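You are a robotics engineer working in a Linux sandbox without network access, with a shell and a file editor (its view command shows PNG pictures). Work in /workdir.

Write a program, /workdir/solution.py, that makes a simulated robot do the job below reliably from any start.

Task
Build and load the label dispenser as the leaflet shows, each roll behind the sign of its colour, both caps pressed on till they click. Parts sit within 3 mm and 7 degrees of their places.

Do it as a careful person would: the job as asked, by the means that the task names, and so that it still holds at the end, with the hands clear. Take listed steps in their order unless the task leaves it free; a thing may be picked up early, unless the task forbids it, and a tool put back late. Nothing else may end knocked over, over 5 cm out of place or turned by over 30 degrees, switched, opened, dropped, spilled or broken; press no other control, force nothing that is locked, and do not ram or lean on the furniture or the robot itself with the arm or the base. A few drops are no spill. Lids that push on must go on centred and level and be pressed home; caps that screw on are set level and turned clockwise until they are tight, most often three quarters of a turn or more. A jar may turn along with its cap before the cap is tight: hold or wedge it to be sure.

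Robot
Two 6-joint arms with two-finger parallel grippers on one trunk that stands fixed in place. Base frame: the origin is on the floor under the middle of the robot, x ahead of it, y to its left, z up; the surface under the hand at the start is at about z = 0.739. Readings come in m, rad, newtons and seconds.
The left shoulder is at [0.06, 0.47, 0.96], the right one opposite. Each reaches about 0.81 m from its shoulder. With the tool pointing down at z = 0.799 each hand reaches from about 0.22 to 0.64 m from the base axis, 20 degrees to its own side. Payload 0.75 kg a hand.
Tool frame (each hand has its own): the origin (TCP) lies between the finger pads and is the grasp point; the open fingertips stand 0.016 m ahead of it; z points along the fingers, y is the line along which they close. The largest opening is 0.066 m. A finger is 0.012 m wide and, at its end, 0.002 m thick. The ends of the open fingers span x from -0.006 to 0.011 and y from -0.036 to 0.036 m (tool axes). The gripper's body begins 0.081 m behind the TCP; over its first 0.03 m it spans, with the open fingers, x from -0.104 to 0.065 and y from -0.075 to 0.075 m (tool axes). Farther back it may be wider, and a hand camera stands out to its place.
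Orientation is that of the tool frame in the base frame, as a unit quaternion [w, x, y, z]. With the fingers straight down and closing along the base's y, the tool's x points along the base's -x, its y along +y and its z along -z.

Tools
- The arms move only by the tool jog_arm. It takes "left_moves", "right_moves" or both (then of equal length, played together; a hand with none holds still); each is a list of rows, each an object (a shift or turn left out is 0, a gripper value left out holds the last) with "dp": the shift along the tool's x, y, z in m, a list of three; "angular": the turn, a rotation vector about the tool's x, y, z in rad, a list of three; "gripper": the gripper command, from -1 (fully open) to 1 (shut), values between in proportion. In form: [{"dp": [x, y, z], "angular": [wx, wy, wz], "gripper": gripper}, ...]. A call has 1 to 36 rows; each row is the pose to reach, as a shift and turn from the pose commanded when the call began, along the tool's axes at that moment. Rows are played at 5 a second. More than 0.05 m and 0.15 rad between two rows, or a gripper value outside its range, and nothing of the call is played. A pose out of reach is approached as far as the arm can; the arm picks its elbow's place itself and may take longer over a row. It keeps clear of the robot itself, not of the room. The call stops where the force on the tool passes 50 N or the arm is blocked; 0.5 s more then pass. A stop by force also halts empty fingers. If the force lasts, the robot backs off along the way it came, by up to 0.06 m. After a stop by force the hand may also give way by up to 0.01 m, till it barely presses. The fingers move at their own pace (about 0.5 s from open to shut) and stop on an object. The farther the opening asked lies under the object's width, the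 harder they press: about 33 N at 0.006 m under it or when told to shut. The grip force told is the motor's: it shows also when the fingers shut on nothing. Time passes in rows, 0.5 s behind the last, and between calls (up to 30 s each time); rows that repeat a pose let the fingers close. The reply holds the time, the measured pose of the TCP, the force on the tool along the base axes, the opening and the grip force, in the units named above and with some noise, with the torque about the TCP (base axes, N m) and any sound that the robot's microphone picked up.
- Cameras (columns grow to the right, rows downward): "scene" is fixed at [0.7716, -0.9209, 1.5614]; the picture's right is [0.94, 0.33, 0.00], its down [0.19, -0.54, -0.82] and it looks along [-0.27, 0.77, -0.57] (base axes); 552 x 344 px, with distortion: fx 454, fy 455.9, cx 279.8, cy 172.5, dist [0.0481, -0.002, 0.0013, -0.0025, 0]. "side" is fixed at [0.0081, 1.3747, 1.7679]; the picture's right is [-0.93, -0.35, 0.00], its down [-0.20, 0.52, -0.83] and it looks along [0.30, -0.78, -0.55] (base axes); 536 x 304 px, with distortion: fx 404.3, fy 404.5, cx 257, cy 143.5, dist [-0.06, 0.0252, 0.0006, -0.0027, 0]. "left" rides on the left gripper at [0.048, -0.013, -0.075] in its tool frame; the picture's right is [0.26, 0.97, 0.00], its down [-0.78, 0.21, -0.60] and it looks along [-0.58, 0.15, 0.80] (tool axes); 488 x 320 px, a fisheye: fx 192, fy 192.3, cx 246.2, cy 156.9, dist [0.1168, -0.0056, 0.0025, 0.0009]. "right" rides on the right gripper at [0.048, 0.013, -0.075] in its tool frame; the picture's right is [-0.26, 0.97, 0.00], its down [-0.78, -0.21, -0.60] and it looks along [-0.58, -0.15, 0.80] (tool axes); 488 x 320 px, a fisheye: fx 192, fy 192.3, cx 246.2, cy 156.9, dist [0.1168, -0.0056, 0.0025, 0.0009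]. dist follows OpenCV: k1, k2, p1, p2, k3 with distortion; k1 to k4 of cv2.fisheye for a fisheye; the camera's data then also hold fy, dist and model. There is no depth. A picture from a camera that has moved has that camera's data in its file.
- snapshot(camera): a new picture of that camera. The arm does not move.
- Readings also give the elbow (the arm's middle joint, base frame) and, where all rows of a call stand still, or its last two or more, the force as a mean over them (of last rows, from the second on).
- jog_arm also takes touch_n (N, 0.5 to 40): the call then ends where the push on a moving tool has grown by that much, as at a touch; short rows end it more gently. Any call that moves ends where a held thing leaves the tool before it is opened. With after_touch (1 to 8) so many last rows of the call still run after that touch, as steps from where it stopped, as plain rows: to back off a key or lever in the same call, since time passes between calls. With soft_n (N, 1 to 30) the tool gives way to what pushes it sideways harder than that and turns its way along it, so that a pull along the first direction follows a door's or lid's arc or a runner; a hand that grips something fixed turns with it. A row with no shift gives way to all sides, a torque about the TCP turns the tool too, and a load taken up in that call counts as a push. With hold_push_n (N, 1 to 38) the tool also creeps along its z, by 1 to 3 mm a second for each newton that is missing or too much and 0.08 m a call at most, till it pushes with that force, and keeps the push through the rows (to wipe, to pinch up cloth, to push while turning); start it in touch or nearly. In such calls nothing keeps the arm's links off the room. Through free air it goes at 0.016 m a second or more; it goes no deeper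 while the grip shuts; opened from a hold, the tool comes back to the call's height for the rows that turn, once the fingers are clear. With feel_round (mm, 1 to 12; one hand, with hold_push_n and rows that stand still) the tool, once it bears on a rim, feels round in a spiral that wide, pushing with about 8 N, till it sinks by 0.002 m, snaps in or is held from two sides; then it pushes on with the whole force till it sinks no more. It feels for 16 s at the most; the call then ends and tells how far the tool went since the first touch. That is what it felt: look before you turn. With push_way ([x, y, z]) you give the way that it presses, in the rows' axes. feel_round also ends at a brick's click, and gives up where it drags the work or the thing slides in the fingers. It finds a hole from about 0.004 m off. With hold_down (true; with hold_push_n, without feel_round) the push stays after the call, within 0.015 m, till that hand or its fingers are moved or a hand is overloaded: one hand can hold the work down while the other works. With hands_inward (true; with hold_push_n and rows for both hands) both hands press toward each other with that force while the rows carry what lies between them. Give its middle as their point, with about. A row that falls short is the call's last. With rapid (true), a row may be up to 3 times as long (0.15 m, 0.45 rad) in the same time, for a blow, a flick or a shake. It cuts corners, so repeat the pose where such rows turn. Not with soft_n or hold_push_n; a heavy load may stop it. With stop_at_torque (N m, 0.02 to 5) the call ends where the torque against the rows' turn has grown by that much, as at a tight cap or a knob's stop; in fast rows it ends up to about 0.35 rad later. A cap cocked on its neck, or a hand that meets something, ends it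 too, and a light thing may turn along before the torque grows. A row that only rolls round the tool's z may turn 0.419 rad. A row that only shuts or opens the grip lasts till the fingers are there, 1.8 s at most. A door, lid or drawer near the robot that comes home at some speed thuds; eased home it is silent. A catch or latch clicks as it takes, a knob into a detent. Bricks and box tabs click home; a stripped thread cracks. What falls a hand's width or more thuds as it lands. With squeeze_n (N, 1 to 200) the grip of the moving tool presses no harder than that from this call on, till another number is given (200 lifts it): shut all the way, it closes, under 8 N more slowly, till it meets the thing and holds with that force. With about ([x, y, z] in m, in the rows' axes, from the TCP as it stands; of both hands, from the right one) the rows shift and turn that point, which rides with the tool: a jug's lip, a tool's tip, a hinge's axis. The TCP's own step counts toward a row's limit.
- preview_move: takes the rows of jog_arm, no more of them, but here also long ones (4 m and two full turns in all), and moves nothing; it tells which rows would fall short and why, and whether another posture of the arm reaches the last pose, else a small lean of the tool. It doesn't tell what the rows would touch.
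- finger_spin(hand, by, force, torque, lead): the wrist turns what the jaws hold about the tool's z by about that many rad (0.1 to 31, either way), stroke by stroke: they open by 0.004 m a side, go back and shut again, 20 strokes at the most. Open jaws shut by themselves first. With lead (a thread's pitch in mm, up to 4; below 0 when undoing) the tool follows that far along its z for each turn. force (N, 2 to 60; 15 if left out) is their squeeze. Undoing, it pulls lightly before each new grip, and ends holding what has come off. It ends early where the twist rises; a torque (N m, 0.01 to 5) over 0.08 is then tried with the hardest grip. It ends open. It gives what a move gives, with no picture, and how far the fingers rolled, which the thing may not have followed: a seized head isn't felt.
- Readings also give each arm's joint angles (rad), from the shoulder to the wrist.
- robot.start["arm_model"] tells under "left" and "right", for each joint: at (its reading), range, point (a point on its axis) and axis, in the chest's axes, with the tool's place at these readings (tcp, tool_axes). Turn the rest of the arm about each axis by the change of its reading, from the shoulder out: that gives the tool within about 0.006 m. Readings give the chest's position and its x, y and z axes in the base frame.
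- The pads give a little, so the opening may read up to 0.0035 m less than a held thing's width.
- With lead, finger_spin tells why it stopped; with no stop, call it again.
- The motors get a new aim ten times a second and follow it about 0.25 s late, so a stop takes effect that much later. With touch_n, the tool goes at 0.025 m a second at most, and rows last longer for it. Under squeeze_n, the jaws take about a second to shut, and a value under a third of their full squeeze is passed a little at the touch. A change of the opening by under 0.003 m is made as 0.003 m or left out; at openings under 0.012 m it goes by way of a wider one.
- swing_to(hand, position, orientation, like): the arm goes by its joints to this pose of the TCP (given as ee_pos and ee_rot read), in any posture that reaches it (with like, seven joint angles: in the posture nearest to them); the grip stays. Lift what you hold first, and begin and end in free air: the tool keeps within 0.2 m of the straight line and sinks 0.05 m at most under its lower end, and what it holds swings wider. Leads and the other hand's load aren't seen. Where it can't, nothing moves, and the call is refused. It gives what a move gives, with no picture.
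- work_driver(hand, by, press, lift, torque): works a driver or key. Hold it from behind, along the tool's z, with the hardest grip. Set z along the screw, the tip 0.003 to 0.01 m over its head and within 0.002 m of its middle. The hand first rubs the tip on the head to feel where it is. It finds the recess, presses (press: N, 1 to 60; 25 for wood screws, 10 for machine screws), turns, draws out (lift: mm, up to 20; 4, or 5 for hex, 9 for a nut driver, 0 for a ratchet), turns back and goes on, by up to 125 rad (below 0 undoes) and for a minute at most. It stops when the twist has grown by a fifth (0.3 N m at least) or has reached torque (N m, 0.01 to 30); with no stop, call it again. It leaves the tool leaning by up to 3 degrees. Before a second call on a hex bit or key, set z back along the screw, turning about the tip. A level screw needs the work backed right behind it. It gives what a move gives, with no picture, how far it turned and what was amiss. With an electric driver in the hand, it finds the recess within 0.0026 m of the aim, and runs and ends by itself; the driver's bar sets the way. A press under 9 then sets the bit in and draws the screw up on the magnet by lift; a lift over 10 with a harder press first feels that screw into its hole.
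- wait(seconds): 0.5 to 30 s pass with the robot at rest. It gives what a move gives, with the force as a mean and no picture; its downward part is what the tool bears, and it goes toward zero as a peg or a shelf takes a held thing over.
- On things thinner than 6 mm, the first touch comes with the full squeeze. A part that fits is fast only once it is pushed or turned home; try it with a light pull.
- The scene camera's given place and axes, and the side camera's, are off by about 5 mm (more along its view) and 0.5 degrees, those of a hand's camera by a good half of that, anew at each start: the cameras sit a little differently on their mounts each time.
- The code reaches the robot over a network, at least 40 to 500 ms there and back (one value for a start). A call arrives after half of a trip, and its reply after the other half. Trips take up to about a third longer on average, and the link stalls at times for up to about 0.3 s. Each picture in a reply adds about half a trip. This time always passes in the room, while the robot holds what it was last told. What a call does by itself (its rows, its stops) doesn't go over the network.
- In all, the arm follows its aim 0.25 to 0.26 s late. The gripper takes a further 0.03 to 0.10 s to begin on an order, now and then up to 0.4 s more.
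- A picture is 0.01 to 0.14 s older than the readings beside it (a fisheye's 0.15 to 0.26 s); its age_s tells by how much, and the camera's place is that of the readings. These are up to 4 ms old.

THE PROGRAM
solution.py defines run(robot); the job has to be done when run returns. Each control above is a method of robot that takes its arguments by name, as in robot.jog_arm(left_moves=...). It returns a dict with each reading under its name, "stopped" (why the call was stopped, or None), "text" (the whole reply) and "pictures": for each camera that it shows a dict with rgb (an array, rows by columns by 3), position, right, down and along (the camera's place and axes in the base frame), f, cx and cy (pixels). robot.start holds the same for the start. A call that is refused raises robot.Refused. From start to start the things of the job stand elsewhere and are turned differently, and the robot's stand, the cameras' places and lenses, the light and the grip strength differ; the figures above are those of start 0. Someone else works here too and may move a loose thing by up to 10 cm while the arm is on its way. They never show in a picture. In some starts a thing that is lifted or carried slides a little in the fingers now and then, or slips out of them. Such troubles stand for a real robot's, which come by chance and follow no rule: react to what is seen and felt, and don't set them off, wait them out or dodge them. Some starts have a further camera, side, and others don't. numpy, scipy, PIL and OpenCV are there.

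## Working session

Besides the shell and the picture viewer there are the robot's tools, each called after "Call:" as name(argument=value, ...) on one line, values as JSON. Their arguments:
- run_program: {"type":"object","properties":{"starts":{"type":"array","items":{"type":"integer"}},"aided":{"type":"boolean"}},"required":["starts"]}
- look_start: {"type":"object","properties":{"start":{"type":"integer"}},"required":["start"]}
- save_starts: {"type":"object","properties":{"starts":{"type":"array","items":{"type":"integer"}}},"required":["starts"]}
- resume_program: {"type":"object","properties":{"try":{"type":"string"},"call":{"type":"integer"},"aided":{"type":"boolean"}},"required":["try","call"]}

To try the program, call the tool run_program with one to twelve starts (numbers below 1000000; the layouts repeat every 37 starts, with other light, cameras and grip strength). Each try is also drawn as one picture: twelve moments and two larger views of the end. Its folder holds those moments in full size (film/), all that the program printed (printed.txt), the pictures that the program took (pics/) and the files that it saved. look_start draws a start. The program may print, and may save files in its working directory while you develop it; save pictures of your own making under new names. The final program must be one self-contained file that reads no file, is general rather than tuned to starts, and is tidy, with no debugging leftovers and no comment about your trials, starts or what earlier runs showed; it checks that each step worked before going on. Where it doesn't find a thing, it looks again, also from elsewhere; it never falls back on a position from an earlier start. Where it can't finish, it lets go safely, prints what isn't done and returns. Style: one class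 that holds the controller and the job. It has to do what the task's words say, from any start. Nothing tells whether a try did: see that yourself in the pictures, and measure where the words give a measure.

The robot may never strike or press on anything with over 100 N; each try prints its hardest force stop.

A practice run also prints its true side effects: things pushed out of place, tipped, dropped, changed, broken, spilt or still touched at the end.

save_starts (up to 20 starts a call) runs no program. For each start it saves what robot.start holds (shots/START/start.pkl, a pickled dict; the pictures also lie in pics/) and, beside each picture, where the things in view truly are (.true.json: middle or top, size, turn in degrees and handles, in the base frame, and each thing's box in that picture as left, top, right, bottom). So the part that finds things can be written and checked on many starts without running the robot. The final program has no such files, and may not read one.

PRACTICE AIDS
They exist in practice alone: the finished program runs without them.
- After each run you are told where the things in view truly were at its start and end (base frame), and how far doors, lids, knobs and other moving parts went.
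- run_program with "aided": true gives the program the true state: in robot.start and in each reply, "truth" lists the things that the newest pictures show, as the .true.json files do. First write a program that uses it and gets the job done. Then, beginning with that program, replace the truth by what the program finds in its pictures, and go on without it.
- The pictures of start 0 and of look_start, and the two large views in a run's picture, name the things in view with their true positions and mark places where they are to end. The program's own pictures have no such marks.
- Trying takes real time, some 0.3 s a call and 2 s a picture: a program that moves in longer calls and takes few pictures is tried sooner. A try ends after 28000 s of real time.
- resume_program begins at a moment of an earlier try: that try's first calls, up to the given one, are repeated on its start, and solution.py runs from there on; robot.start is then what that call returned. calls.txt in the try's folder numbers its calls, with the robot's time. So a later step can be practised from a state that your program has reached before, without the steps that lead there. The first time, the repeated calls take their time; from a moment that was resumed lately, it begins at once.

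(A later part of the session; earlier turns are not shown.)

```bash
cd /workdir && ls -la && wc -l vis.py kin.py kit.py job.py dev.py
```

```text
total 15032
drwxr-xr-x  9 agent agent     4096 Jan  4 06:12 .
drwxr-xr-x 22 root  root      4096 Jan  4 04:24 ..
-rw-r--r--  1 agent agent     1582 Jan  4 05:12 P.json
drwxr-xr-x  2 agent agent     4096 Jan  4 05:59 __pycache__
-rw-r--r--  1 agent agent    33620 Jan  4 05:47 an5.pkl
-rw-r--r--  1 agent agent      457 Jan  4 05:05 data.py
-rw-r--r--  1 agent agent     2652 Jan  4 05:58 dev.py
-rw-r--r--  1 agent agent    22398 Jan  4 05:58 job.py
-rw-r--r--  1 agent agent     2424 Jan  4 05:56 kin.py
-rw-r--r--  1 agent agent     8005 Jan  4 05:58 kit.py
-rw-r--r--  1 agent agent     1287 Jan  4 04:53 layouts.py
-rw-r--r--  1 agent agent 15175914 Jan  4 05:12 loc.pkl
-rw-r--r--  1 agent agent      754 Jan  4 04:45 mont.py
-rw-r--r--  1 agent agent    12417 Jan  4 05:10 mounts.pkl
drwxr-xr-x  2 agent agent     4096 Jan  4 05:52 old
drwxr-xr-x  2 agent agent     4096 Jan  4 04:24 pics
drwxr-xr-x  9 agent agent     4096 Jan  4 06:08 runs
drwxr-xr-x 39 agent agent     4096 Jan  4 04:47 shots
-rw-r--r--  1 agent agent     1785 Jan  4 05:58 show.py
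-rw-r--r--  1 agent agent     1045 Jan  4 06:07 solution.py
drwxr-xr-x  3 agent agent     4096 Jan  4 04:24 start0
-rw-r--r--  1 agent agent      922 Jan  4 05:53 t_board.py
-rw-r--r--  1 agent agent      762 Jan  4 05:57 t_dbg.py
-rw-r--r--  1 agent agent      981 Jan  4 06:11 t_fr.py
-rw-r--r--  1 agent agent     1598 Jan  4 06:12 t_fr2.py
-rw-r--r--  1 agent agent     1081 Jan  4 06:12 t_fr3.py
-rw-r--r--  1 agent agent      829 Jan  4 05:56 t_plan.py
-rw-r--r--  1 agent agent     1208 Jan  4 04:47 tr.py
-rw-r--r--  1 agent agent      286 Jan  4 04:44 up.py
drwxr-xr-x  2 agent agent     4096 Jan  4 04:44 v
-rw-r--r--  1 agent agent    19866 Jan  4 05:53 vis.py
  385 vis.py
   44 kin.py
  129 kit.py
  389 job.py
   42 dev.py
  989 total
```

```bash
cd /workdir && cat vis.py kin.py
```

```text
from functools import lru_cache
from itertools import product
from types import SimpleNamespace as NS

import cv2
import numpy as np
from scipy.linalg import block_diag
from scipy.spatial.transform import Rotation

# ---------------------------------------------------------------- geometry (mm, rad)
def pose(p=(0, 0, 0), w=(0, 0, 0)):
    """A 4x4 transform from a shift and a rotation vector."""
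    T = np.eye(4)
    T[:3, :3] = cv2.Rodrigues(np.asarray(w, float))[0]
    T[:3, 3] = p
    return T

inv = np.linalg.inv

def twist(T):
    """The shift and the rotation vector of a transform, as one vector."""
    return np.r_[T[:3, 3], Rotation.from_matrix(T[:3, :3]).as_rotvec()]

def nudge(T, d):
    return T @ pose(d[:3], d[3:])

def apply(T, P):
    return np.asarray(P) @ T[:3, :3].T + T[:3, 3]

def unit(v):
    return v / np.maximum(np.linalg.norm(v, axis=-1, keepdims=True), 1e-12)

def camera_pose(pic):
    T = np.eye(4)
    T[:3, :3] = Rotation.from_matrix(np.c_[pic['right'], pic['down'], pic['along']]).as_matrix()
    T[:3, 3] = np.asarray(pic['position']) * 1000
    return T

def distort(pic, x, y):
    k1, k2, p1, p2, k3 = pic['dist']
    r2 = x * x + y * y
    g = 1 + r2 * (k1 + r2 * (k2 + r2 * k3))
    return (x * g + 2 * p1 * x * y + p2 * (r2 + 2 * x * x),
            y * g + p1 * (r2 + 2 * y * y) + 2 * p2 * x * y)

def fisheye_radius(pic, th):
    k, t2 = pic['dist'], th * th
    return th * (1 + t2 * (k[0] + t2 * (k[1] + t2 * (k[2] + t2 * k[3]))))

def project(pic, P):
    """Pixels of points given in the camera's frame."""
    x, y, z = P[..., 0], P[..., 1], P[..., 2]
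    if pic['model'] == 'fisheye':
        r = np.maximum(np.hypot(x, y), 1e-9)
        g = fisheye_radius(pic, np.arctan2(r, z)) / r
        x, y = x * g, y * g
    else:
        z = np.maximum(z, 0.6 * np.hypot(x, y) + 1e-6)
        x, y = distort(pic, x / z, y / z)
    return np.stack([pic['f'] * x + pic['cx'], pic['fy'] * y + pic['cy']], -1)

def rays(pic, uv):
    """Unit directions, in the camera's frame, of pixels."""
    x, y = (uv[..., 0] - pic['cx']) / pic['f'], (uv[..., 1] - pic['cy']) / pic['fy']
    if pic['model'] == 'fisheye':
        r = np.maximum(np.hypot(x, y), 1e-9)
        table = np.linspace(0, 1.6, 800)
        th = np.interp(r, fisheye_radius(pic, table), table)
        return np.stack([np.sin(th) * x / r, np.sin(th) * y / r, np.cos(th)], -1)
    a, b = x, y
    for _ in range(6):
        da, db = distort(pic, a, b)
        a, b = a + x - da, b + y - db
    return unit(np.stack([a, b, np.ones_like(a)], -1))

# ---------------------------------------------------------------- shapes
def box(x, y, z, colour, side=None, edges=True):
    """A block between the given limits; side is the colour of its upright faces."""
    lo, hi = np.sort(np.array([x, y, z], float), 1).T
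    colour = np.array(colour, float)
    return NS(lo=lo, hi=hi, axis=None, colour=colour, side=colour if side is None else np.array(side, float), edges=edges)

def cylinder(axis, centre, radius, span, colour, side=None, edges=True):
    """A cylinder along an axis; centre gives its two other coordinates, side the colour of its mantle."""
    limits = [(c - radius, c + radius) for c in centre]
    limits.insert(axis, span)
    solid = box(*limits, colour, side, edges)
    solid.axis, solid.radius = axis, radius
    return solid

def cast_solid(s, o, d):
    """Distance along rays from o to a solid, and the normal where they meet it."""
    safe = np.where(np.abs(d) < 1e-9, 1e-9, d)
    a, b = (s.lo - o) / safe, (s.hi - o) / safe
    near, far = np.minimum(a, b), np.maximum(a, b)
    if s.axis is None:
        k = near.argmax(1)
        t0, t1 = near.max(1), far.min(1)
        return np.where((t0 < t1) & (t0 > 0), t0, np.inf), -np.eye(3)[k] * np.sign(safe)
    across = np.arange(3) != s.axis
    q, e = (o - (s.lo + s.hi) / 2) * across, d * across
    A, B = np.maximum((e * e).sum(1), 1e-12), e @ q
    disc = B * B - A * (q @ q - s.radius ** 2)
    root = np.sqrt(np.maximum(disc, 0))
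    m0, m1 = (-B - root) / A, (-B + root) / A
    t0, t1 = np.maximum(m0, near[:, s.axis]), np.minimum(m1, far[:, s.axis])
    normal = np.where((m0 > near[:, s.axis])[:, None], (q + e * m0[:, None]) / s.radius, -np.sign(safe) * ~across)
    return np.where((disc > 0) & (t0 < t1) & (t0 > 0), t0, np.inf), normal

def cast(bodies, eye, d):
    """Depth, colour and body index that rays from eye meet among (solids, pose) pairs."""
    depth = np.full(len(d), np.inf)
    colour = np.zeros((len(d), 3))
    index = np.full(len(d), -1)
    for k, (solids, T) in enumerate(bodies):
        o, local = apply(inv(T), eye), d @ T[:3, :3]
        for s in solids:
            mid, reach = (s.lo + s.hi) / 2 - o, np.linalg.norm(s.hi - s.lo) / 2
            gap = mid @ mid - reach ** 2
            i = np.flatnonzero(local @ mid > np.sqrt(gap)) if gap > 0 else np.arange(len(d))
            if not len(i):
                continue
            t, n = cast_solid(s, o, local[i])
            hit = t < depth[i] - 1e-4
            i, n = i[hit], n[hit]
            flat = np.abs(n[:, 2 if s.axis is None else s.axis]) > 0.9
            light = 0.62 + 0.38 * (n @ T[2, :3])
            depth[i], index[i] = t[hit], k
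            colour[i] = np.where(flat[:, None], s.colour, s.side) * light[:, None]
    return depth, colour, index

def edge_points(solids, eye, step=2.0, like=None):
    """Points and tangents along the edges and outlines of solids seen from eye."""
    points, tangents = [], []
    def line(a, axis, s, ref):
        length = ref.hi[axis] - ref.lo[axis]
        if length < 2.5:
            return
        n = max(int((length - 3) / step), 1)
        P = np.tile(a, (n, 1))
        P[:, axis] = s.lo[axis] + 1.5 + (np.arange(n) + 0.5) / n * (s.hi[axis] - s.lo[axis] - 3)
        points.append(P)
        tangents.append(np.tile(np.eye(3)[axis], (n, 1)))
    for s, ref in zip(solids, like or solids):
        if not s.edges:
            continue
        thin = ref.hi - ref.lo < 0.5
        ends = [(s.hi[k],) if thin[k] else (s.lo[k], s.hi[k]) for k in range(3)]
        if s.axis is None:
            for axis in range(3):
                for u in ends[(axis + 1) % 3]:
                    for v in ends[(axis + 2) % 3]:
                        line(np.roll([0.0, u, v], axis), axis, s, ref)
            continue
        mid = (s.lo + s.hi) / 2
        u, v = np.eye(3)[(s.axis + 1) % 3], np.eye(3)[(s.axis + 2) % 3]
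        a = np.linspace(0, 2 * np.pi, max(int(2 * np.pi * ref.radius / step), 16), endpoint=False)[:, None]
        for end in ends[s.axis]:
            P = mid + s.radius * (np.cos(a) * u + np.sin(a) * v)
            P[:, s.axis] = end
            points.append(P)
            tangents.append(np.cos(a) * v - np.sin(a) * u)
        x, y = (eye - mid) @ u, (eye - mid) @ v
        half = np.arccos(min(s.radius / max(np.hypot(x, y), 1e-6), 1))
        for b in np.arctan2(y, x) + np.array([half, -half]):
            line(mid + s.radius * (np.cos(b) * u + np.sin(b) * v), s.axis, s, ref)
    if not points:
        return np.zeros((0, 3)), np.zeros((0, 3))
    return np.concatenate(points), np.concatenate(tangents)

# ---------------------------------------------------------------- the gripper
# The finger on the +y side as convex pieces of (z, x from, x to, y from, y to) sections; y counts from the pad.
FINGER = [[(18, -2, 8.5, 0, 1), (-25, -17, 17, 4, 19), (-38, -21, 20, 5, 24)],
          [(-38, -21, 20, 5, 24), (-45, -24, 25, 6, 26), (-54, -27, 25, 7, 28), (-60, -27, 20, 7, 28)],
          [(-60, -25, 19, 7, 28), (-82, -25, 19, 7, 30)]]
# The corners of that finger's outline as its own camera sees it.
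OUTLINE = [(8.3, 0.6, 17.9), (-1.6, 0.1, 17.9), (-23.5, 6.0, -45), (16.9, 19.1, -25)]

def free_view(pic, mount, opening):
    """The pixels that show the room, not the rim of the lens or the hand's own fingers."""
    h, w = pic['rgb'].shape[:2]
    mask = np.zeros((h, w), np.uint8)
    if mount is not None:
        share = np.linspace(0, 1, 9)[:, None, None]
        for piece, side in product(FINGER, (-1, 1)):
            P = np.array([(x, side * (opening / 2 + y), z) for z, *limits in piece for x in limits[:2] for y in limits[2:]])
            a, b = np.triu_indices(len(P), 1)
            uv = project(pic, apply(inv(mount), (P[a] * share + P[b] * (1 - share)).reshape(-1, 3)))
            cv2.fillConvexPoly(mask, cv2.convexHull(np.round(uv).astype(np.int32)), 1)
        x, y = np.meshgrid(np.arange(w) - w / 2, np.arange(h) - h / 2)
        mask[np.hypot(x, y) > w / 2 - 2] = 1
    mask[[0, -1]] = mask[:, [0, -1]] = 1
    return cv2.dilate(mask, cv2.getStructuringElement(cv2.MORPH_ELLIPSE, (9, 9))) == 0

# ---------------------------------------------------------------- fitting shapes to a picture
def sample(image, uv):
    flat = uv.reshape(-1, uv.shape[-2], 2).astype(np.float32)
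    out = cv2.remap(image, flat, None, cv2.INTER_LINEAR, borderMode=cv2.BORDER_CONSTANT)
    return out.reshape(uv.shape[:-1] + image.shape[2:])

def visible_edges(view, C, bodies, k, spacing=3.0, like=None):
    """The edge points of body k that stand out from what lies beside them, for a camera at C."""
    solids, T = bodies[k]
    P, along = edge_points(solids, apply(inv(T), C[:3, 3]), like=like)
    M = inv(C) @ T
    Q = apply(M, P)
    uv = project(view.pic, Q)
    step = project(view.pic, Q + 0.2 * along @ M[:3, :3].T) - uv
    pace = np.linalg.norm(step, axis=1) * 10
    i = np.flatnonzero(np.diff(np.floor(np.cumsum(np.minimum(pace / spacing, 1))), prepend=0) > 0)
    if len(i):
        i = i[sample(view.free, uv[i]) > 0.99]
    normal = unit(step[i])[:, ::-1] * (1, -1)
    if not len(i):
        return NS(index=i, P=P[i], normal=normal, contrast=np.zeros((0, 3)), level=np.zeros(0))
    d = rays(view.pic, np.concatenate([uv[i], uv[i] + 1.2 * normal, uv[i] - 1.2 * normal])) @ C[:3, :3].T
    depth, colour, _ = cast(bodies, C[:3, 3], d)
    _, ahead, behind = colour.reshape(3, -1, 3)
    contrast, level = ahead - behind, np.linalg.norm(ahead + behind, axis=1) / 2
    ok = ((depth[:len(i)] > np.linalg.norm(Q[i], axis=1) - 1.0) & np.isfinite(depth.reshape(3, -1)[1:]).all(0)
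          & (np.linalg.norm(contrast, axis=1) > 0.2 * level))
    return NS(index=i[ok], P=P[i][ok], normal=normal[ok], contrast=contrast[ok], level=level[ok])

def edge_profiles(view, uv, normal, contrast, reach):
    """How strongly the picture steps the expected way, at half-pixel offsets along each normal."""
    offsets = np.arange(-2 * reach - 2, 2 * reach + 3) / 2
    line = uv[:, None] + offsets[:, None] * normal[:, None]
    side = (normal[:, ::-1] * (1, -1))[:, None]
    rgb = sum(sample(view.rgb, line + s * side) for s in (-1, 0, 1)) / 3
    slope = np.einsum('nsc,nc->ns', rgb[:, 4:] - rgb[:, :-4], unit(contrast))
    level = np.linalg.norm(rgb[:, 4:] + rgb[:, :-4], axis=2) / 2
    free = sample(view.free, line)[:, 2:-2] > 0.5
    return offsets[2:-2], slope * free, slope * free / (level + 40)

def find_edges(view, uv, normal, contrast, reach):
    """The offset of the likeliest edge along each normal, and its strength from 0 to 1."""
    offsets, slope, strength = edge_profiles(view, uv, normal, contrast, reach)
    peak = (slope[:, 1:-1] >= slope[:, :-2]) & (slope[:, 1:-1] > slope[:, 2:])
    merit = np.sqrt(np.maximum(strength[:, 1:-1], 0)) * peak * np.exp(-0.7 * (offsets[1:-1] / reach) ** 2)
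    j, n = merit.argmax(1) + 1, np.arange(len(uv))
    a, b, c = slope[n, j - 1], slope[n, j], slope[n, j + 1]
    offset = offsets[j] + 0.25 * np.clip((a - c) / np.minimum(a - 2 * b + c, -1e-6), -1, 1)
    return offset, np.clip((strength[n, j] - 0.02) / 0.08, 0, 1) * (merit.max(1) > 0)

def pixel_slopes(pic, Q, normal):
    """Pixels along each normal per mm that a point moves in the camera's frame."""
    uv = project(pic, Q)
    return np.stack([((project(pic, Q + 0.1 * e) - uv) * normal).sum(1) * 10 for e in np.eye(3)], 1)

def make_view(pic, mount=None, opening=66.0):
    return NS(pic=pic, rgb=cv2.GaussianBlur(pic['rgb'].astype(np.float32), (0, 0), 0.6),
              free=free_view(pic, mount, opening).astype(np.float32))

def match_colours(view, C, bodies, spread, rounds=7, count=1500, seed=0):
    """Coarse search for the camera's pose by the pattern of colours.

    spread(z) turns standard normal numbers into a camera pose; gives the best pose and its correlation."""
    rng = np.random.default_rng(seed)
    h, w = view.free.shape
    uv = np.stack(np.meshgrid(np.arange(-60, w + 60, 3.0), np.arange(-60, h + 60, 3.0)), -1).reshape(-1, 2)
    d = rays(view.pic, uv) @ C[:3, :3].T
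    depth, colour, _ = cast(bodies, C[:3, 3], d)
    P = C[:3, 3] + d * np.minimum(depth, 1e4)[:, None]
    keep = rng.permutation(np.flatnonzero((np.abs(P[:, 0]) < 180) & (np.abs(P[:, 1]) < 420)))[:900]
    if len(keep) < 100:
        return C, 0.0
    P, colour = P[keep].astype(np.float32), colour[keep]
    def features(rgb):
        r, g, b = np.moveaxis(np.log(rgb + 15), -1, 0)
        return np.stack([(r + g + b) / 3, 2 * (r - g), r + g - 2 * b], -1).astype(np.float32)
    want, seen = features(colour), features(view.rgb)
    mean, cov = np.zeros(6), np.eye(6)
    for k in range(rounds):
        blur = max(5 * 0.7 ** k, 1.0)
        image = cv2.GaussianBlur(seen * view.free[..., None], (0, 0), blur)
        image /= cv2.GaussianBlur(view.free, (0, 0), blur)[..., None] + 1e-3
        Z = rng.multivariate_normal(mean, cov, count if k < 2 else count // 3)
        poses = np.array([spread(z) for z in Z], np.float32)
        uv = project(view.pic, (P - poses[:, None, :3, 3]) @ poses[:, :3, :3])
        weight = sample(view.free, uv)[..., None]
        total = weight.sum(1, keepdims=True) + 1e-3
        a, b = sample(image, uv), want[None]
        a, b = ((v - (v * weight).sum(1, keepdims=True) / total) * weight for v in (a, b))
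        score = (a * b).sum((1, 2)) / np.sqrt((a * a).sum((1, 2)) * (b * b).sum((1, 2)) + 1e-6)
        score *= np.minimum(total[:, 0, 0] / 150, 1)
        order = np.argsort(-score)[:25]
        share = np.linspace(1, 0.1, len(order)) ** 2
        mean = np.average(Z[order], 0, share)
        cov = np.cov(Z[order].T, aweights=share) * 1.2 + 0.15 * cov * (k > 0) + 1e-4 * np.eye(6)
    return spread(Z[order[0]]), float(score[order[0]])

def motion_slopes(pic, Q, normal, frame):
    """Pixels along each normal per unit of the six motions of the points Q about a frame."""
    G = pixel_slopes(pic, Q, normal)
    return np.c_[G @ frame[:3, :3], np.cross(Q - frame[:3, 3], G) @ frame[:3, :3]]

def search_edges(view, uv, normal, contrast, J, x, reach):
    """The step from x, sought far and wide, that brings the most edge points onto edges."""
    rng = np.random.default_rng(0)
    strength = np.clip((edge_profiles(view, uv, normal, contrast, reach)[2] - 0.02) / 0.12, 0, 1).astype(np.float32)
    strength = np.sqrt(strength) - 0.5 * np.sqrt(strength).mean(1, keepdims=True)
    mean, cov = -x, np.eye(len(x)) * 1.3
    rows = np.arange(len(uv))[:, None]
    for blur in np.geomspace(reach / 3, 1.5, 6):
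        image = cv2.GaussianBlur(strength, (2 * int(2.5 * blur) + 1, 1), blur) * (blur / 3 + 0.5)
        Z = np.r_[[mean, 0 * mean], rng.multivariate_normal(mean, cov, 700)]
        at = np.round(2 * (J @ Z.T + reach)).astype(int)
        gain = np.where((at >= 0) & (at < image.shape[1]), image[rows, np.clip(at, 0, image.shape[1] - 1)], 0)
        score = gain.sum(0) / np.sqrt(len(uv)) - 0.08 * ((Z + x) ** 2).sum(1)
        best = Z[np.argsort(-score)[:16]]
        share = np.linspace(1, 0.1, len(best)) ** 2
        mean, cov = np.average(best, 0, share), 1.3 * np.cov(best.T, aweights=share) + 0.15 * cov
    return mean

def align(view, edges, spread, reaches):
    """Fits the motions spread @ x, x being standard normal, for which edges() lie on edges of the picture.

    Gives the motions, their covariance and, for each edge point, how well it lies on one."""
    eye = np.eye(len(spread))
    x, cov, match = np.zeros(len(spread)), eye, np.zeros(0)
    for reach in reaches:
        uv, normal, contrast, J = edges(spread @ x)
        J = J @ spread
        if len(uv) < 4:
            match = np.zeros(len(uv))
            break
        if reach > 5:
            x = x + search_edges(view, uv, normal, contrast, J, x, reach)
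            continue
        offset, weight = find_edges(view, uv, normal, contrast, reach)
        step = np.zeros(len(x))
        for scale in (reach / 2, reach / 3, reach / 4, reach / 4):
            w = weight / (1 + ((offset - J @ step) / scale) ** 2)
            cov = inv(J.T @ (J * w[:, None]) + eye)
            step = cov @ (J.T @ (w * offset) - x)
        x = x + step
        match = weight * (np.abs(offset - J @ step) < 1.0)
    return spread @ x, spread @ cov @ spread.T, match

def fit_mount(pic, mount, opening):
    """Where the camera truly sits on the tool, from the outlines of the open fingers."""
    view = make_view(pic)
    front, back, heel, flank = np.array(OUTLINE, float)
    P, along, inside = [], [], []
    for side in (-1, 1):
        for a, b, share in ((front, back, np.linspace(0.3, 0.7, 4)), (back, heel, np.linspace(0.06, 0.9, 30)),
                            (front, flank, np.linspace(0.1, 0.85, 24))):
            for out, value in ((P, a + (b - a) * share[:, None]), (along, a + (b - a) * (share[:, None] + 0.01)),
                               (inside, np.tile((front + back + heel + flank) / 4, (len(share), 1)))):
                out.append((value + (0, opening / 2, 0)) * (1, side, 1))
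    P, along, inside = (np.concatenate(v) for v in (P, along, inside))
    def edges(x):
        M = inv(nudge(mount, x))
        Q = apply(M, P)
        uv = project(pic, Q)
        normal = unit(project(pic, apply(M, along)) - uv)[:, ::-1] * (1, -1)
        normal *= np.sign(((uv - project(pic, apply(M, inside))) * normal).sum(1))[:, None]
        return uv, normal, np.ones((len(P), 3)), -motion_slopes(pic, Q, normal, np.eye(4))
    x, _, match = align(view, edges, np.diag([1.8, 1.8, 3.5, 0.005, 0.005, 0.005]), (24, 8, 3, 2, 2))
    return nudge(mount, x), match.mean()

def track(view, bodies, used, motions, reaches):
    """Fits motions of (solids, pose) bodies to the edges that those numbered in used show in a view.

    A motion is (numbers of the bodies that it moves, its frame, its 6x6 spread in that frame).
    Gives each motion as a twist in its frame, the first one's covariance, the number of edge points
    in view and the share of them that were found."""
    C, last = view.camera, NS(x=None)
    def edges(x):
        poses, frames = [T for _, T in bodies], []
        for (members, F, _), d in reversed(list(zip(motions, x.reshape(-1, 6)))):
            shift = nudge(F, d) @ inv(F)
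            poses = [shift @ T if k in members else T for k, T in enumerate(poses)]
            frames.insert(0, inv(C) @ nudge(F, d))
        if last.x is None or np.abs(last.J @ (x - last.x)).max(initial=0) > 2.5:
            moved = [(solids, T) for (solids, _), T in zip(bodies, poses)]
            last.x, last.sets = x, {k: visible_edges(view, C, moved, k) for k in used}
        owner = np.concatenate([np.full(len(e.P), k) for k, e in last.sets.items()])
        Q = np.concatenate([apply(inv(C) @ poses[k], e.P) for k, e in last.sets.items()])
        normal, contrast = (np.concatenate([getattr(e, a) for e in last.sets.values()]) for a in ('normal', 'contrast'))
        last.J = np.hstack([motion_slopes(view.pic, Q, normal, F) * np.isin(owner, members)[:, None]
                            for (members, _, _), F in zip(motions, frames)])
        return project(view.pic, Q), normal, contrast, last.J
    x, cov, match = align(view, edges, block_diag(*(spread for _, _, spread in motions)), reaches)
    return NS(twists=x.reshape(-1, 6), cov=cov[:6, :6], seen=len(match), match=match.sum() / max(len(match), 1))
from vis import *
# ---------------------------------------------------------------- the arms
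SHOULDER = np.array([60.0, -470.0, 960.0])
MIRROR = np.diag([1.0, -1.0, 1.0, 1.0])
LIMITS = np.array([(-1.2, 2.0), (-1.2, 1.18), (0.55, 2.85), (-2.6, 2.6), (0.28, 2.1), (-2.95, 2.95)])
LINKS = [((0, 0, 0), 2), ((0, 0, 0), 1), ((60, 0, 300), 1), ((0, 0, 0), 2), ((0, 0, 300), 1), ((0, 0, 0), 2)]
UPPER, FORE, HAND = np.hypot(60, 300), 300.0, 199.7

def chain(hand, q):
    """The tool's pose at joint angles q, and its six motions (base axes, about the TCP) per joint."""
    T, axes, points = pose(SHOULDER), [], []
    for (shift, axis), angle in zip(LINKS, q):
        T = T @ pose(shift, angle * np.eye(3)[axis])
        axes.append(T[:3, axis])
        points.append(T[:3, 3])
    T = T @ pose((0, 0, HAND))
    J = np.c_[np.cross(axes, T[:3, 3] - points), axes].T
    if hand == 'left':
        return MIRROR @ T @ MIRROR, J * np.array([1, -1, 1, -1, 1, -1])[:, None]
    return T, J

def joints(hand, T):
    """The elbow-up joint angles for poses of the tool; out of reach, the arm is stretched toward them."""
    if hand == 'left':
        T = MIRROR @ T @ MIRROR
    x, y, z = np.moveaxis(T[..., :3, 3] - HAND * T[..., :3, 2] - SHOULDER, -1, 0)
    span = np.sqrt(x * x + y * y + z * z)
    lean, waist = np.arccos(z / span), np.arctan2(y, x)
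    a = lean - np.arccos(np.clip((UPPER ** 2 + span ** 2 - FORE ** 2) / (2 * UPPER * span), -1, 1))
    b = lean + np.arccos(np.clip((FORE ** 2 + span ** 2 - UPPER ** 2) / (2 * FORE * span), -1, 1))
    shoulder = a - np.arctan2(60, 300)
    forearm = Rotation.from_euler('yz', np.stack([b, waist], -1).reshape(-1, 2))
    R = forearm.inv().as_matrix().reshape(T[..., :3, :3].shape) @ T[..., :3, :3]
    return np.stack([waist, shoulder, b - shoulder, np.arctan2(R[..., 1, 2], R[..., 0, 2]),
                     np.arccos(np.clip(R[..., 2, 2], -1, 1)), np.arctan2(R[..., 2, 1], -R[..., 2, 0])], -1)

def lag(q):
    """How far the joints stay behind their command: the sag's share, and the friction's to either side."""
    reach = UPPER * np.sin(q[1] + 0.2) + FORE * np.sin(q[1] + q[2])
    return np.array([0, -0.037 * reach, -8, 0, -1, 0]) / 1000, np.array([2, 0.03 * reach, 4.5, 2, 3.5, 2]) / 1000

def read_pose(reply, hand):
    w, x, y, z = reply[hand + '_ee_rot']
    return pose(np.array(reply[hand + '_ee_pos']) * 1000, Rotation.from_quat([x, y, z, w]).as_rotvec())
```

```bash
cd /workdir && cat kit.py
```

```text
from kin import *
# ---------------------------------------------------------------- the kit
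# The board's frame: origin on the middle of its top, x away from the robot, y to the robot's left.
GREY, TABLE, WOOD, DARK_WOOD = (135, 138, 138), (70, 120, 95), (150, 120, 75), (110, 85, 50)
SLATE, BLACK, WHITE, STEEL, RUBBER = (48, 56, 68), (8, 8, 10), (195, 195, 182), (175, 180, 185), (42, 42, 44)
COLOURS = dict(red=(175, 45, 50), yellow=(185, 155, 30), green=(50, 135, 65))
LANES = dict(red=60, yellow=0, green=-60)
SLOTS = (90, 30, -30, -90)
DOWN = pose(w=(0, np.pi, 0))
PINCH = np.array([2.5, 0, 9])

def about(middle, half):
    return middle - half, middle + half

BOARD = [box((-900, 900), (-1200, 1200), (-40, -12), TABLE, edges=False),
         box((-150, 150), (-390, 390), (-12, 0), GREY, DARK_WOOD),
         box((17, 133), (175, 345), (0, 10), WOOD),
         *(box(about(40 + s * 90.8, 3.8), (-134.5, 134.5), (0, 6), WOOD) for s in (-1, 1)),
         *(box((-47, 127), about(s * 130.8, 3.8), (0, 6), WOOD) for s in (-1, 1)),
         *(box((-120, -20), about(y, 4), (0, 16), WOOD) for y in (180, 340)),
         *(box(about(-105, 18), about(y, 3.8), (0, 8), WOOD) for y in (-65, 65)),
         *(box(about(-20, 6.3), about(y, 22), (0, 7), DARK_WOOD) for y in (-190, -265, -340)),
         *(box(about(85, 22), about(y, 20), (0, 6), DARK_WOOD) for y in (-180, -265, -350))]
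BASE = [box((-85, 85), (-125, 125), (0, 18), SLATE),
        *(box(about(24, 50.6), about(y, 3), (18, 18.02), BLACK) for y in SLOTS),
        *(cylinder(2, (-64, y), 11, (18, 28), SLATE, (30, 34, 40)) for y in (-98, 98)),
        *(cylinder(2, (-64, y), 3, (28, 49), STEEL, (130, 130, 130)) for y in (-98, 98))]
LEAFLET = [box((178, 400), (-600, 600), (-12, 330), WHITE)]

def grasps(axis, width, points, angles):
    """Tool poses in a part's frame that pinch it along an axis at points, leaning by angles from above."""
    out = []
    for point, angle, flip in product(points, np.radians(angles), (0, 1)):
        T = pose(point, np.eye(3)[axis] * angle) @ pose(w=(0, 0, np.pi * (flip + (axis == 0) / 2)))
        out.append((T @ DOWN @ pose(-PINCH), width))
    return out

def spins(axis, count):
    return [pose(w=np.eye(3)[axis] * 2 * np.pi * k / count) for k in range(count)]

def kind(solids, grips, turns, weight, middle, depth):
    """A kind of part: its shape, grasps, symmetries, weight in N, centre of mass and how deep it sits."""
    return NS(solids=solids, grasps=np.array([g for g, _ in grips]), widths=np.array([w for _, w in grips]),
              turns=np.array(turns), weight=weight, middle=np.array(middle, float), depth=depth)

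LEANS = np.arange(-75, 76, 5)
DIVIDER = kind([box((-50, 50), (-2.6, 2.6), (0, 39.3), WHITE),
                *(box(x, (-2.6, 2.6), (39.3, 55), WHITE) for x in ((-50, -32.8), (-19.2, 19.2), (32.8, 50)))],
               grasps(1, 5, [(x, 0, 35) for x in (-40, -20, 0, 20, 40)], LEANS), spins(2, 2), 0.35, (0, 0, 26), 10)
ROLLER = kind([cylinder(1, (0, 0), 6, (-95, 95), STEEL, (110, 112, 115), edges=False),
               *(cylinder(1, (0, 0), 8.9, (s * 95.2, s * 104), RUBBER) for s in (-1, 1))],
              grasps(0, 12, [(0, y, 0) for y in (-18, -9, 0, 9, 18)], LEANS[1::2]), spins(1, 24), 1.0, (0, 0, 0), 12)
BAR = kind([box((-11.9, 11.9), (-109.8, 109.8), (0, 12), STEEL),
            *(cylinder(2, (0, y), 4.6, (12, 12.02), (30, 30, 30)) for y in (-98, 98)),
            *(box((-3.8, 3.8), about(y, 18.7), (12, 12.02), (110, 112, 115)) for y in LANES.values())],
           grasps(0, 24, [(0, y, 7) for y in (-20, -10, 0, 10, 20)], LEANS), spins(2, 1), 1.0, (0, 0, 6), 21)
CAP = kind([cylinder(2, (0, 0), 9.4, (0, 16), (55, 55, 57))],
           grasps(0, 19, [(0, 0, 13)], LEANS), spins(2, 24), 0.05, (0, 0, 9), 9)
ROLLS = {name: kind([cylinder(1, (0, 0), 34.5, (-23, 23), colour, np.array(colour) * 0.6 + 90),
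                     cylinder(1, (0, 0), 12.7, (-23.02, 23.02), (70, 45, 25))],
                    grasps(1, 46, [(0, 0, 28)], LEANS[9:-9:2]), spins(1, 36), 1.2, (0, 0, 0), 16)
         for name, colour in COLOURS.items()}
SIGNS = {name: kind([box((-3, 3), (-18, 18), (0, 35), colour)],
                    grasps(0, 6, [(0, -13, 29), (0, 0, 25), (0, 13, 29)], LEANS) + grasps(1, 36, [(0, 0, 26)], LEANS),
                    spins(2, 1), 0.6, (0, 0, 17), 9)
         for name, colour in COLOURS.items()}

def parts_list():
    """The parts in the leaflet's order: name, kind, place in the kit, what it goes on, and where on that."""
    parts = [(f'divider {k + 1}', DIVIDER, (75, 192.5 + 45 * k, 0), 'base', (24, y, 8)) for k, y in enumerate(SLOTS[::-1])]
    parts += [('far roller', ROLLER, (-98, 260, 16), 'base', (50, 0, 53.3)),
              ('near roller', ROLLER, (-42, 260, 16), 'base', (-2, 0, 53.3)),
              ('guide bar', BAR, (-105, 0, 8), 'base', (-64, 0, 28)),
              ('left cap', CAP, (-100, -200, 0), 'base', (-64, 98, 40)),
              ('right cap', CAP, (-100, -270, 0), 'base', (-64, -98, 40))]
    parts += [(f'{c} roll', ROLLS[c], (85, y, 34.5), 'base', (24, LANES[c], 84.3))
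              for c, y in (('yellow', -350), ('red', -265), ('green', -180))]
    parts += [(f'{c} sign', SIGNS[c], (-20, y, 0), 'guide bar', (0, LANES[c], 3))
              for c, y in (('red', -340), ('yellow', -190), ('green', -265))]
    return parts

# ---------------------------------------------------------------- room to move
def surface(solids, step):
    """Points spread over the surfaces of solids."""
    points = []
    for s in solids:
        axes = [np.linspace(a, b, int((b - a) / step) + 2) for a, b in zip(s.lo, s.hi)]
        P = np.stack(np.meshgrid(*axes), -1).reshape(-1, 3)
        P = P[((P == s.lo) | (P == s.hi)).any(1)]
        if s.axis is not None:
            out = (P - (s.lo + s.hi) / 2) * (np.arange(3) != s.axis)
            P = P - out * np.maximum(1 - s.radius / np.maximum(np.linalg.norm(out, axis=1, keepdims=True), 1e-6), 0)
        points.append(P)
    return np.concatenate(points)

@lru_cache(None)
def gripper(opening):
    """The gripper at an opening in whole mm, as blocks and as points on them."""
    sections = np.array(FINGER[0] + FINGER[1][1:] + FINGER[2][1:], float)[::-1]
    cuts = [18, 14, 10, 5, 0, -6, -13, -22, -32, -45, -60, -81]
    fingers = []
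    for (z1, z0), side in product(zip(cuts, cuts[1:]), (-1, 1)):
        x0, x1, _, y1 = (np.interp(0.7 * z0 + 0.3 * z1, sections[:, 0], column) for column in sections[:, 1:].T)
        fingers.append(box((x0, x1), (side * opening / 2, side * (opening / 2 + y1)), (z0, z1), BLACK, edges=False))
    body = [box((-35, 35), (-75, 75), (-135, -81), BLACK, edges=False),
            box((-104, -35), (-35, 35), (-150, -81), BLACK, edges=False),
            box((35, 65), (-32, 32), (-111, -72), BLACK, edges=False),
            box((-35, 35), (-35, 35), (-235, -135), BLACK, edges=False)]
    return NS(solids=fingers + body, points=np.r_[surface(fingers, 6), surface(body, 11)])

def clearance(P, bodies, limit=12.0):
    """The least distance, up to limit, from points to (solids, pose) bodies."""
    for solids, T in bodies:
        Q = (P - T[:3, 3]) @ T[:3, :3]
        lo, hi = Q.min(0), Q.max(0)
        for s in solids:
            if max(*(s.lo - hi), *(lo - s.hi)) < limit:
                off = np.abs(Q - (s.lo + s.hi) / 2)
                d = off - (s.hi - s.lo) / 2
                if s.axis is not None:
                    d = np.c_[d[:, s.axis], np.hypot(off[:, s.axis - 1], off[:, s.axis - 2]) - s.radius]
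                limit = min(limit, (np.linalg.norm(np.maximum(d, 0), axis=1) + np.minimum(d.max(1), 0)).min())
    return limit

@lru_cache(None)
def meetings():
    """Poses between the arms, in the base frame but for their height, at which a part may change hands."""
    return np.array([pose((x, 0, 0), (0, 0, yaw)) @ pose(w=(roll, 0, 0)) @ pose(w=(0, pitch, 0)) for x, yaw, roll, pitch in
                     product((310, 370), (-0.3, 0, 0.3), (-0.3, 0, 0.3), np.arange(24) * np.pi / 12)])
```

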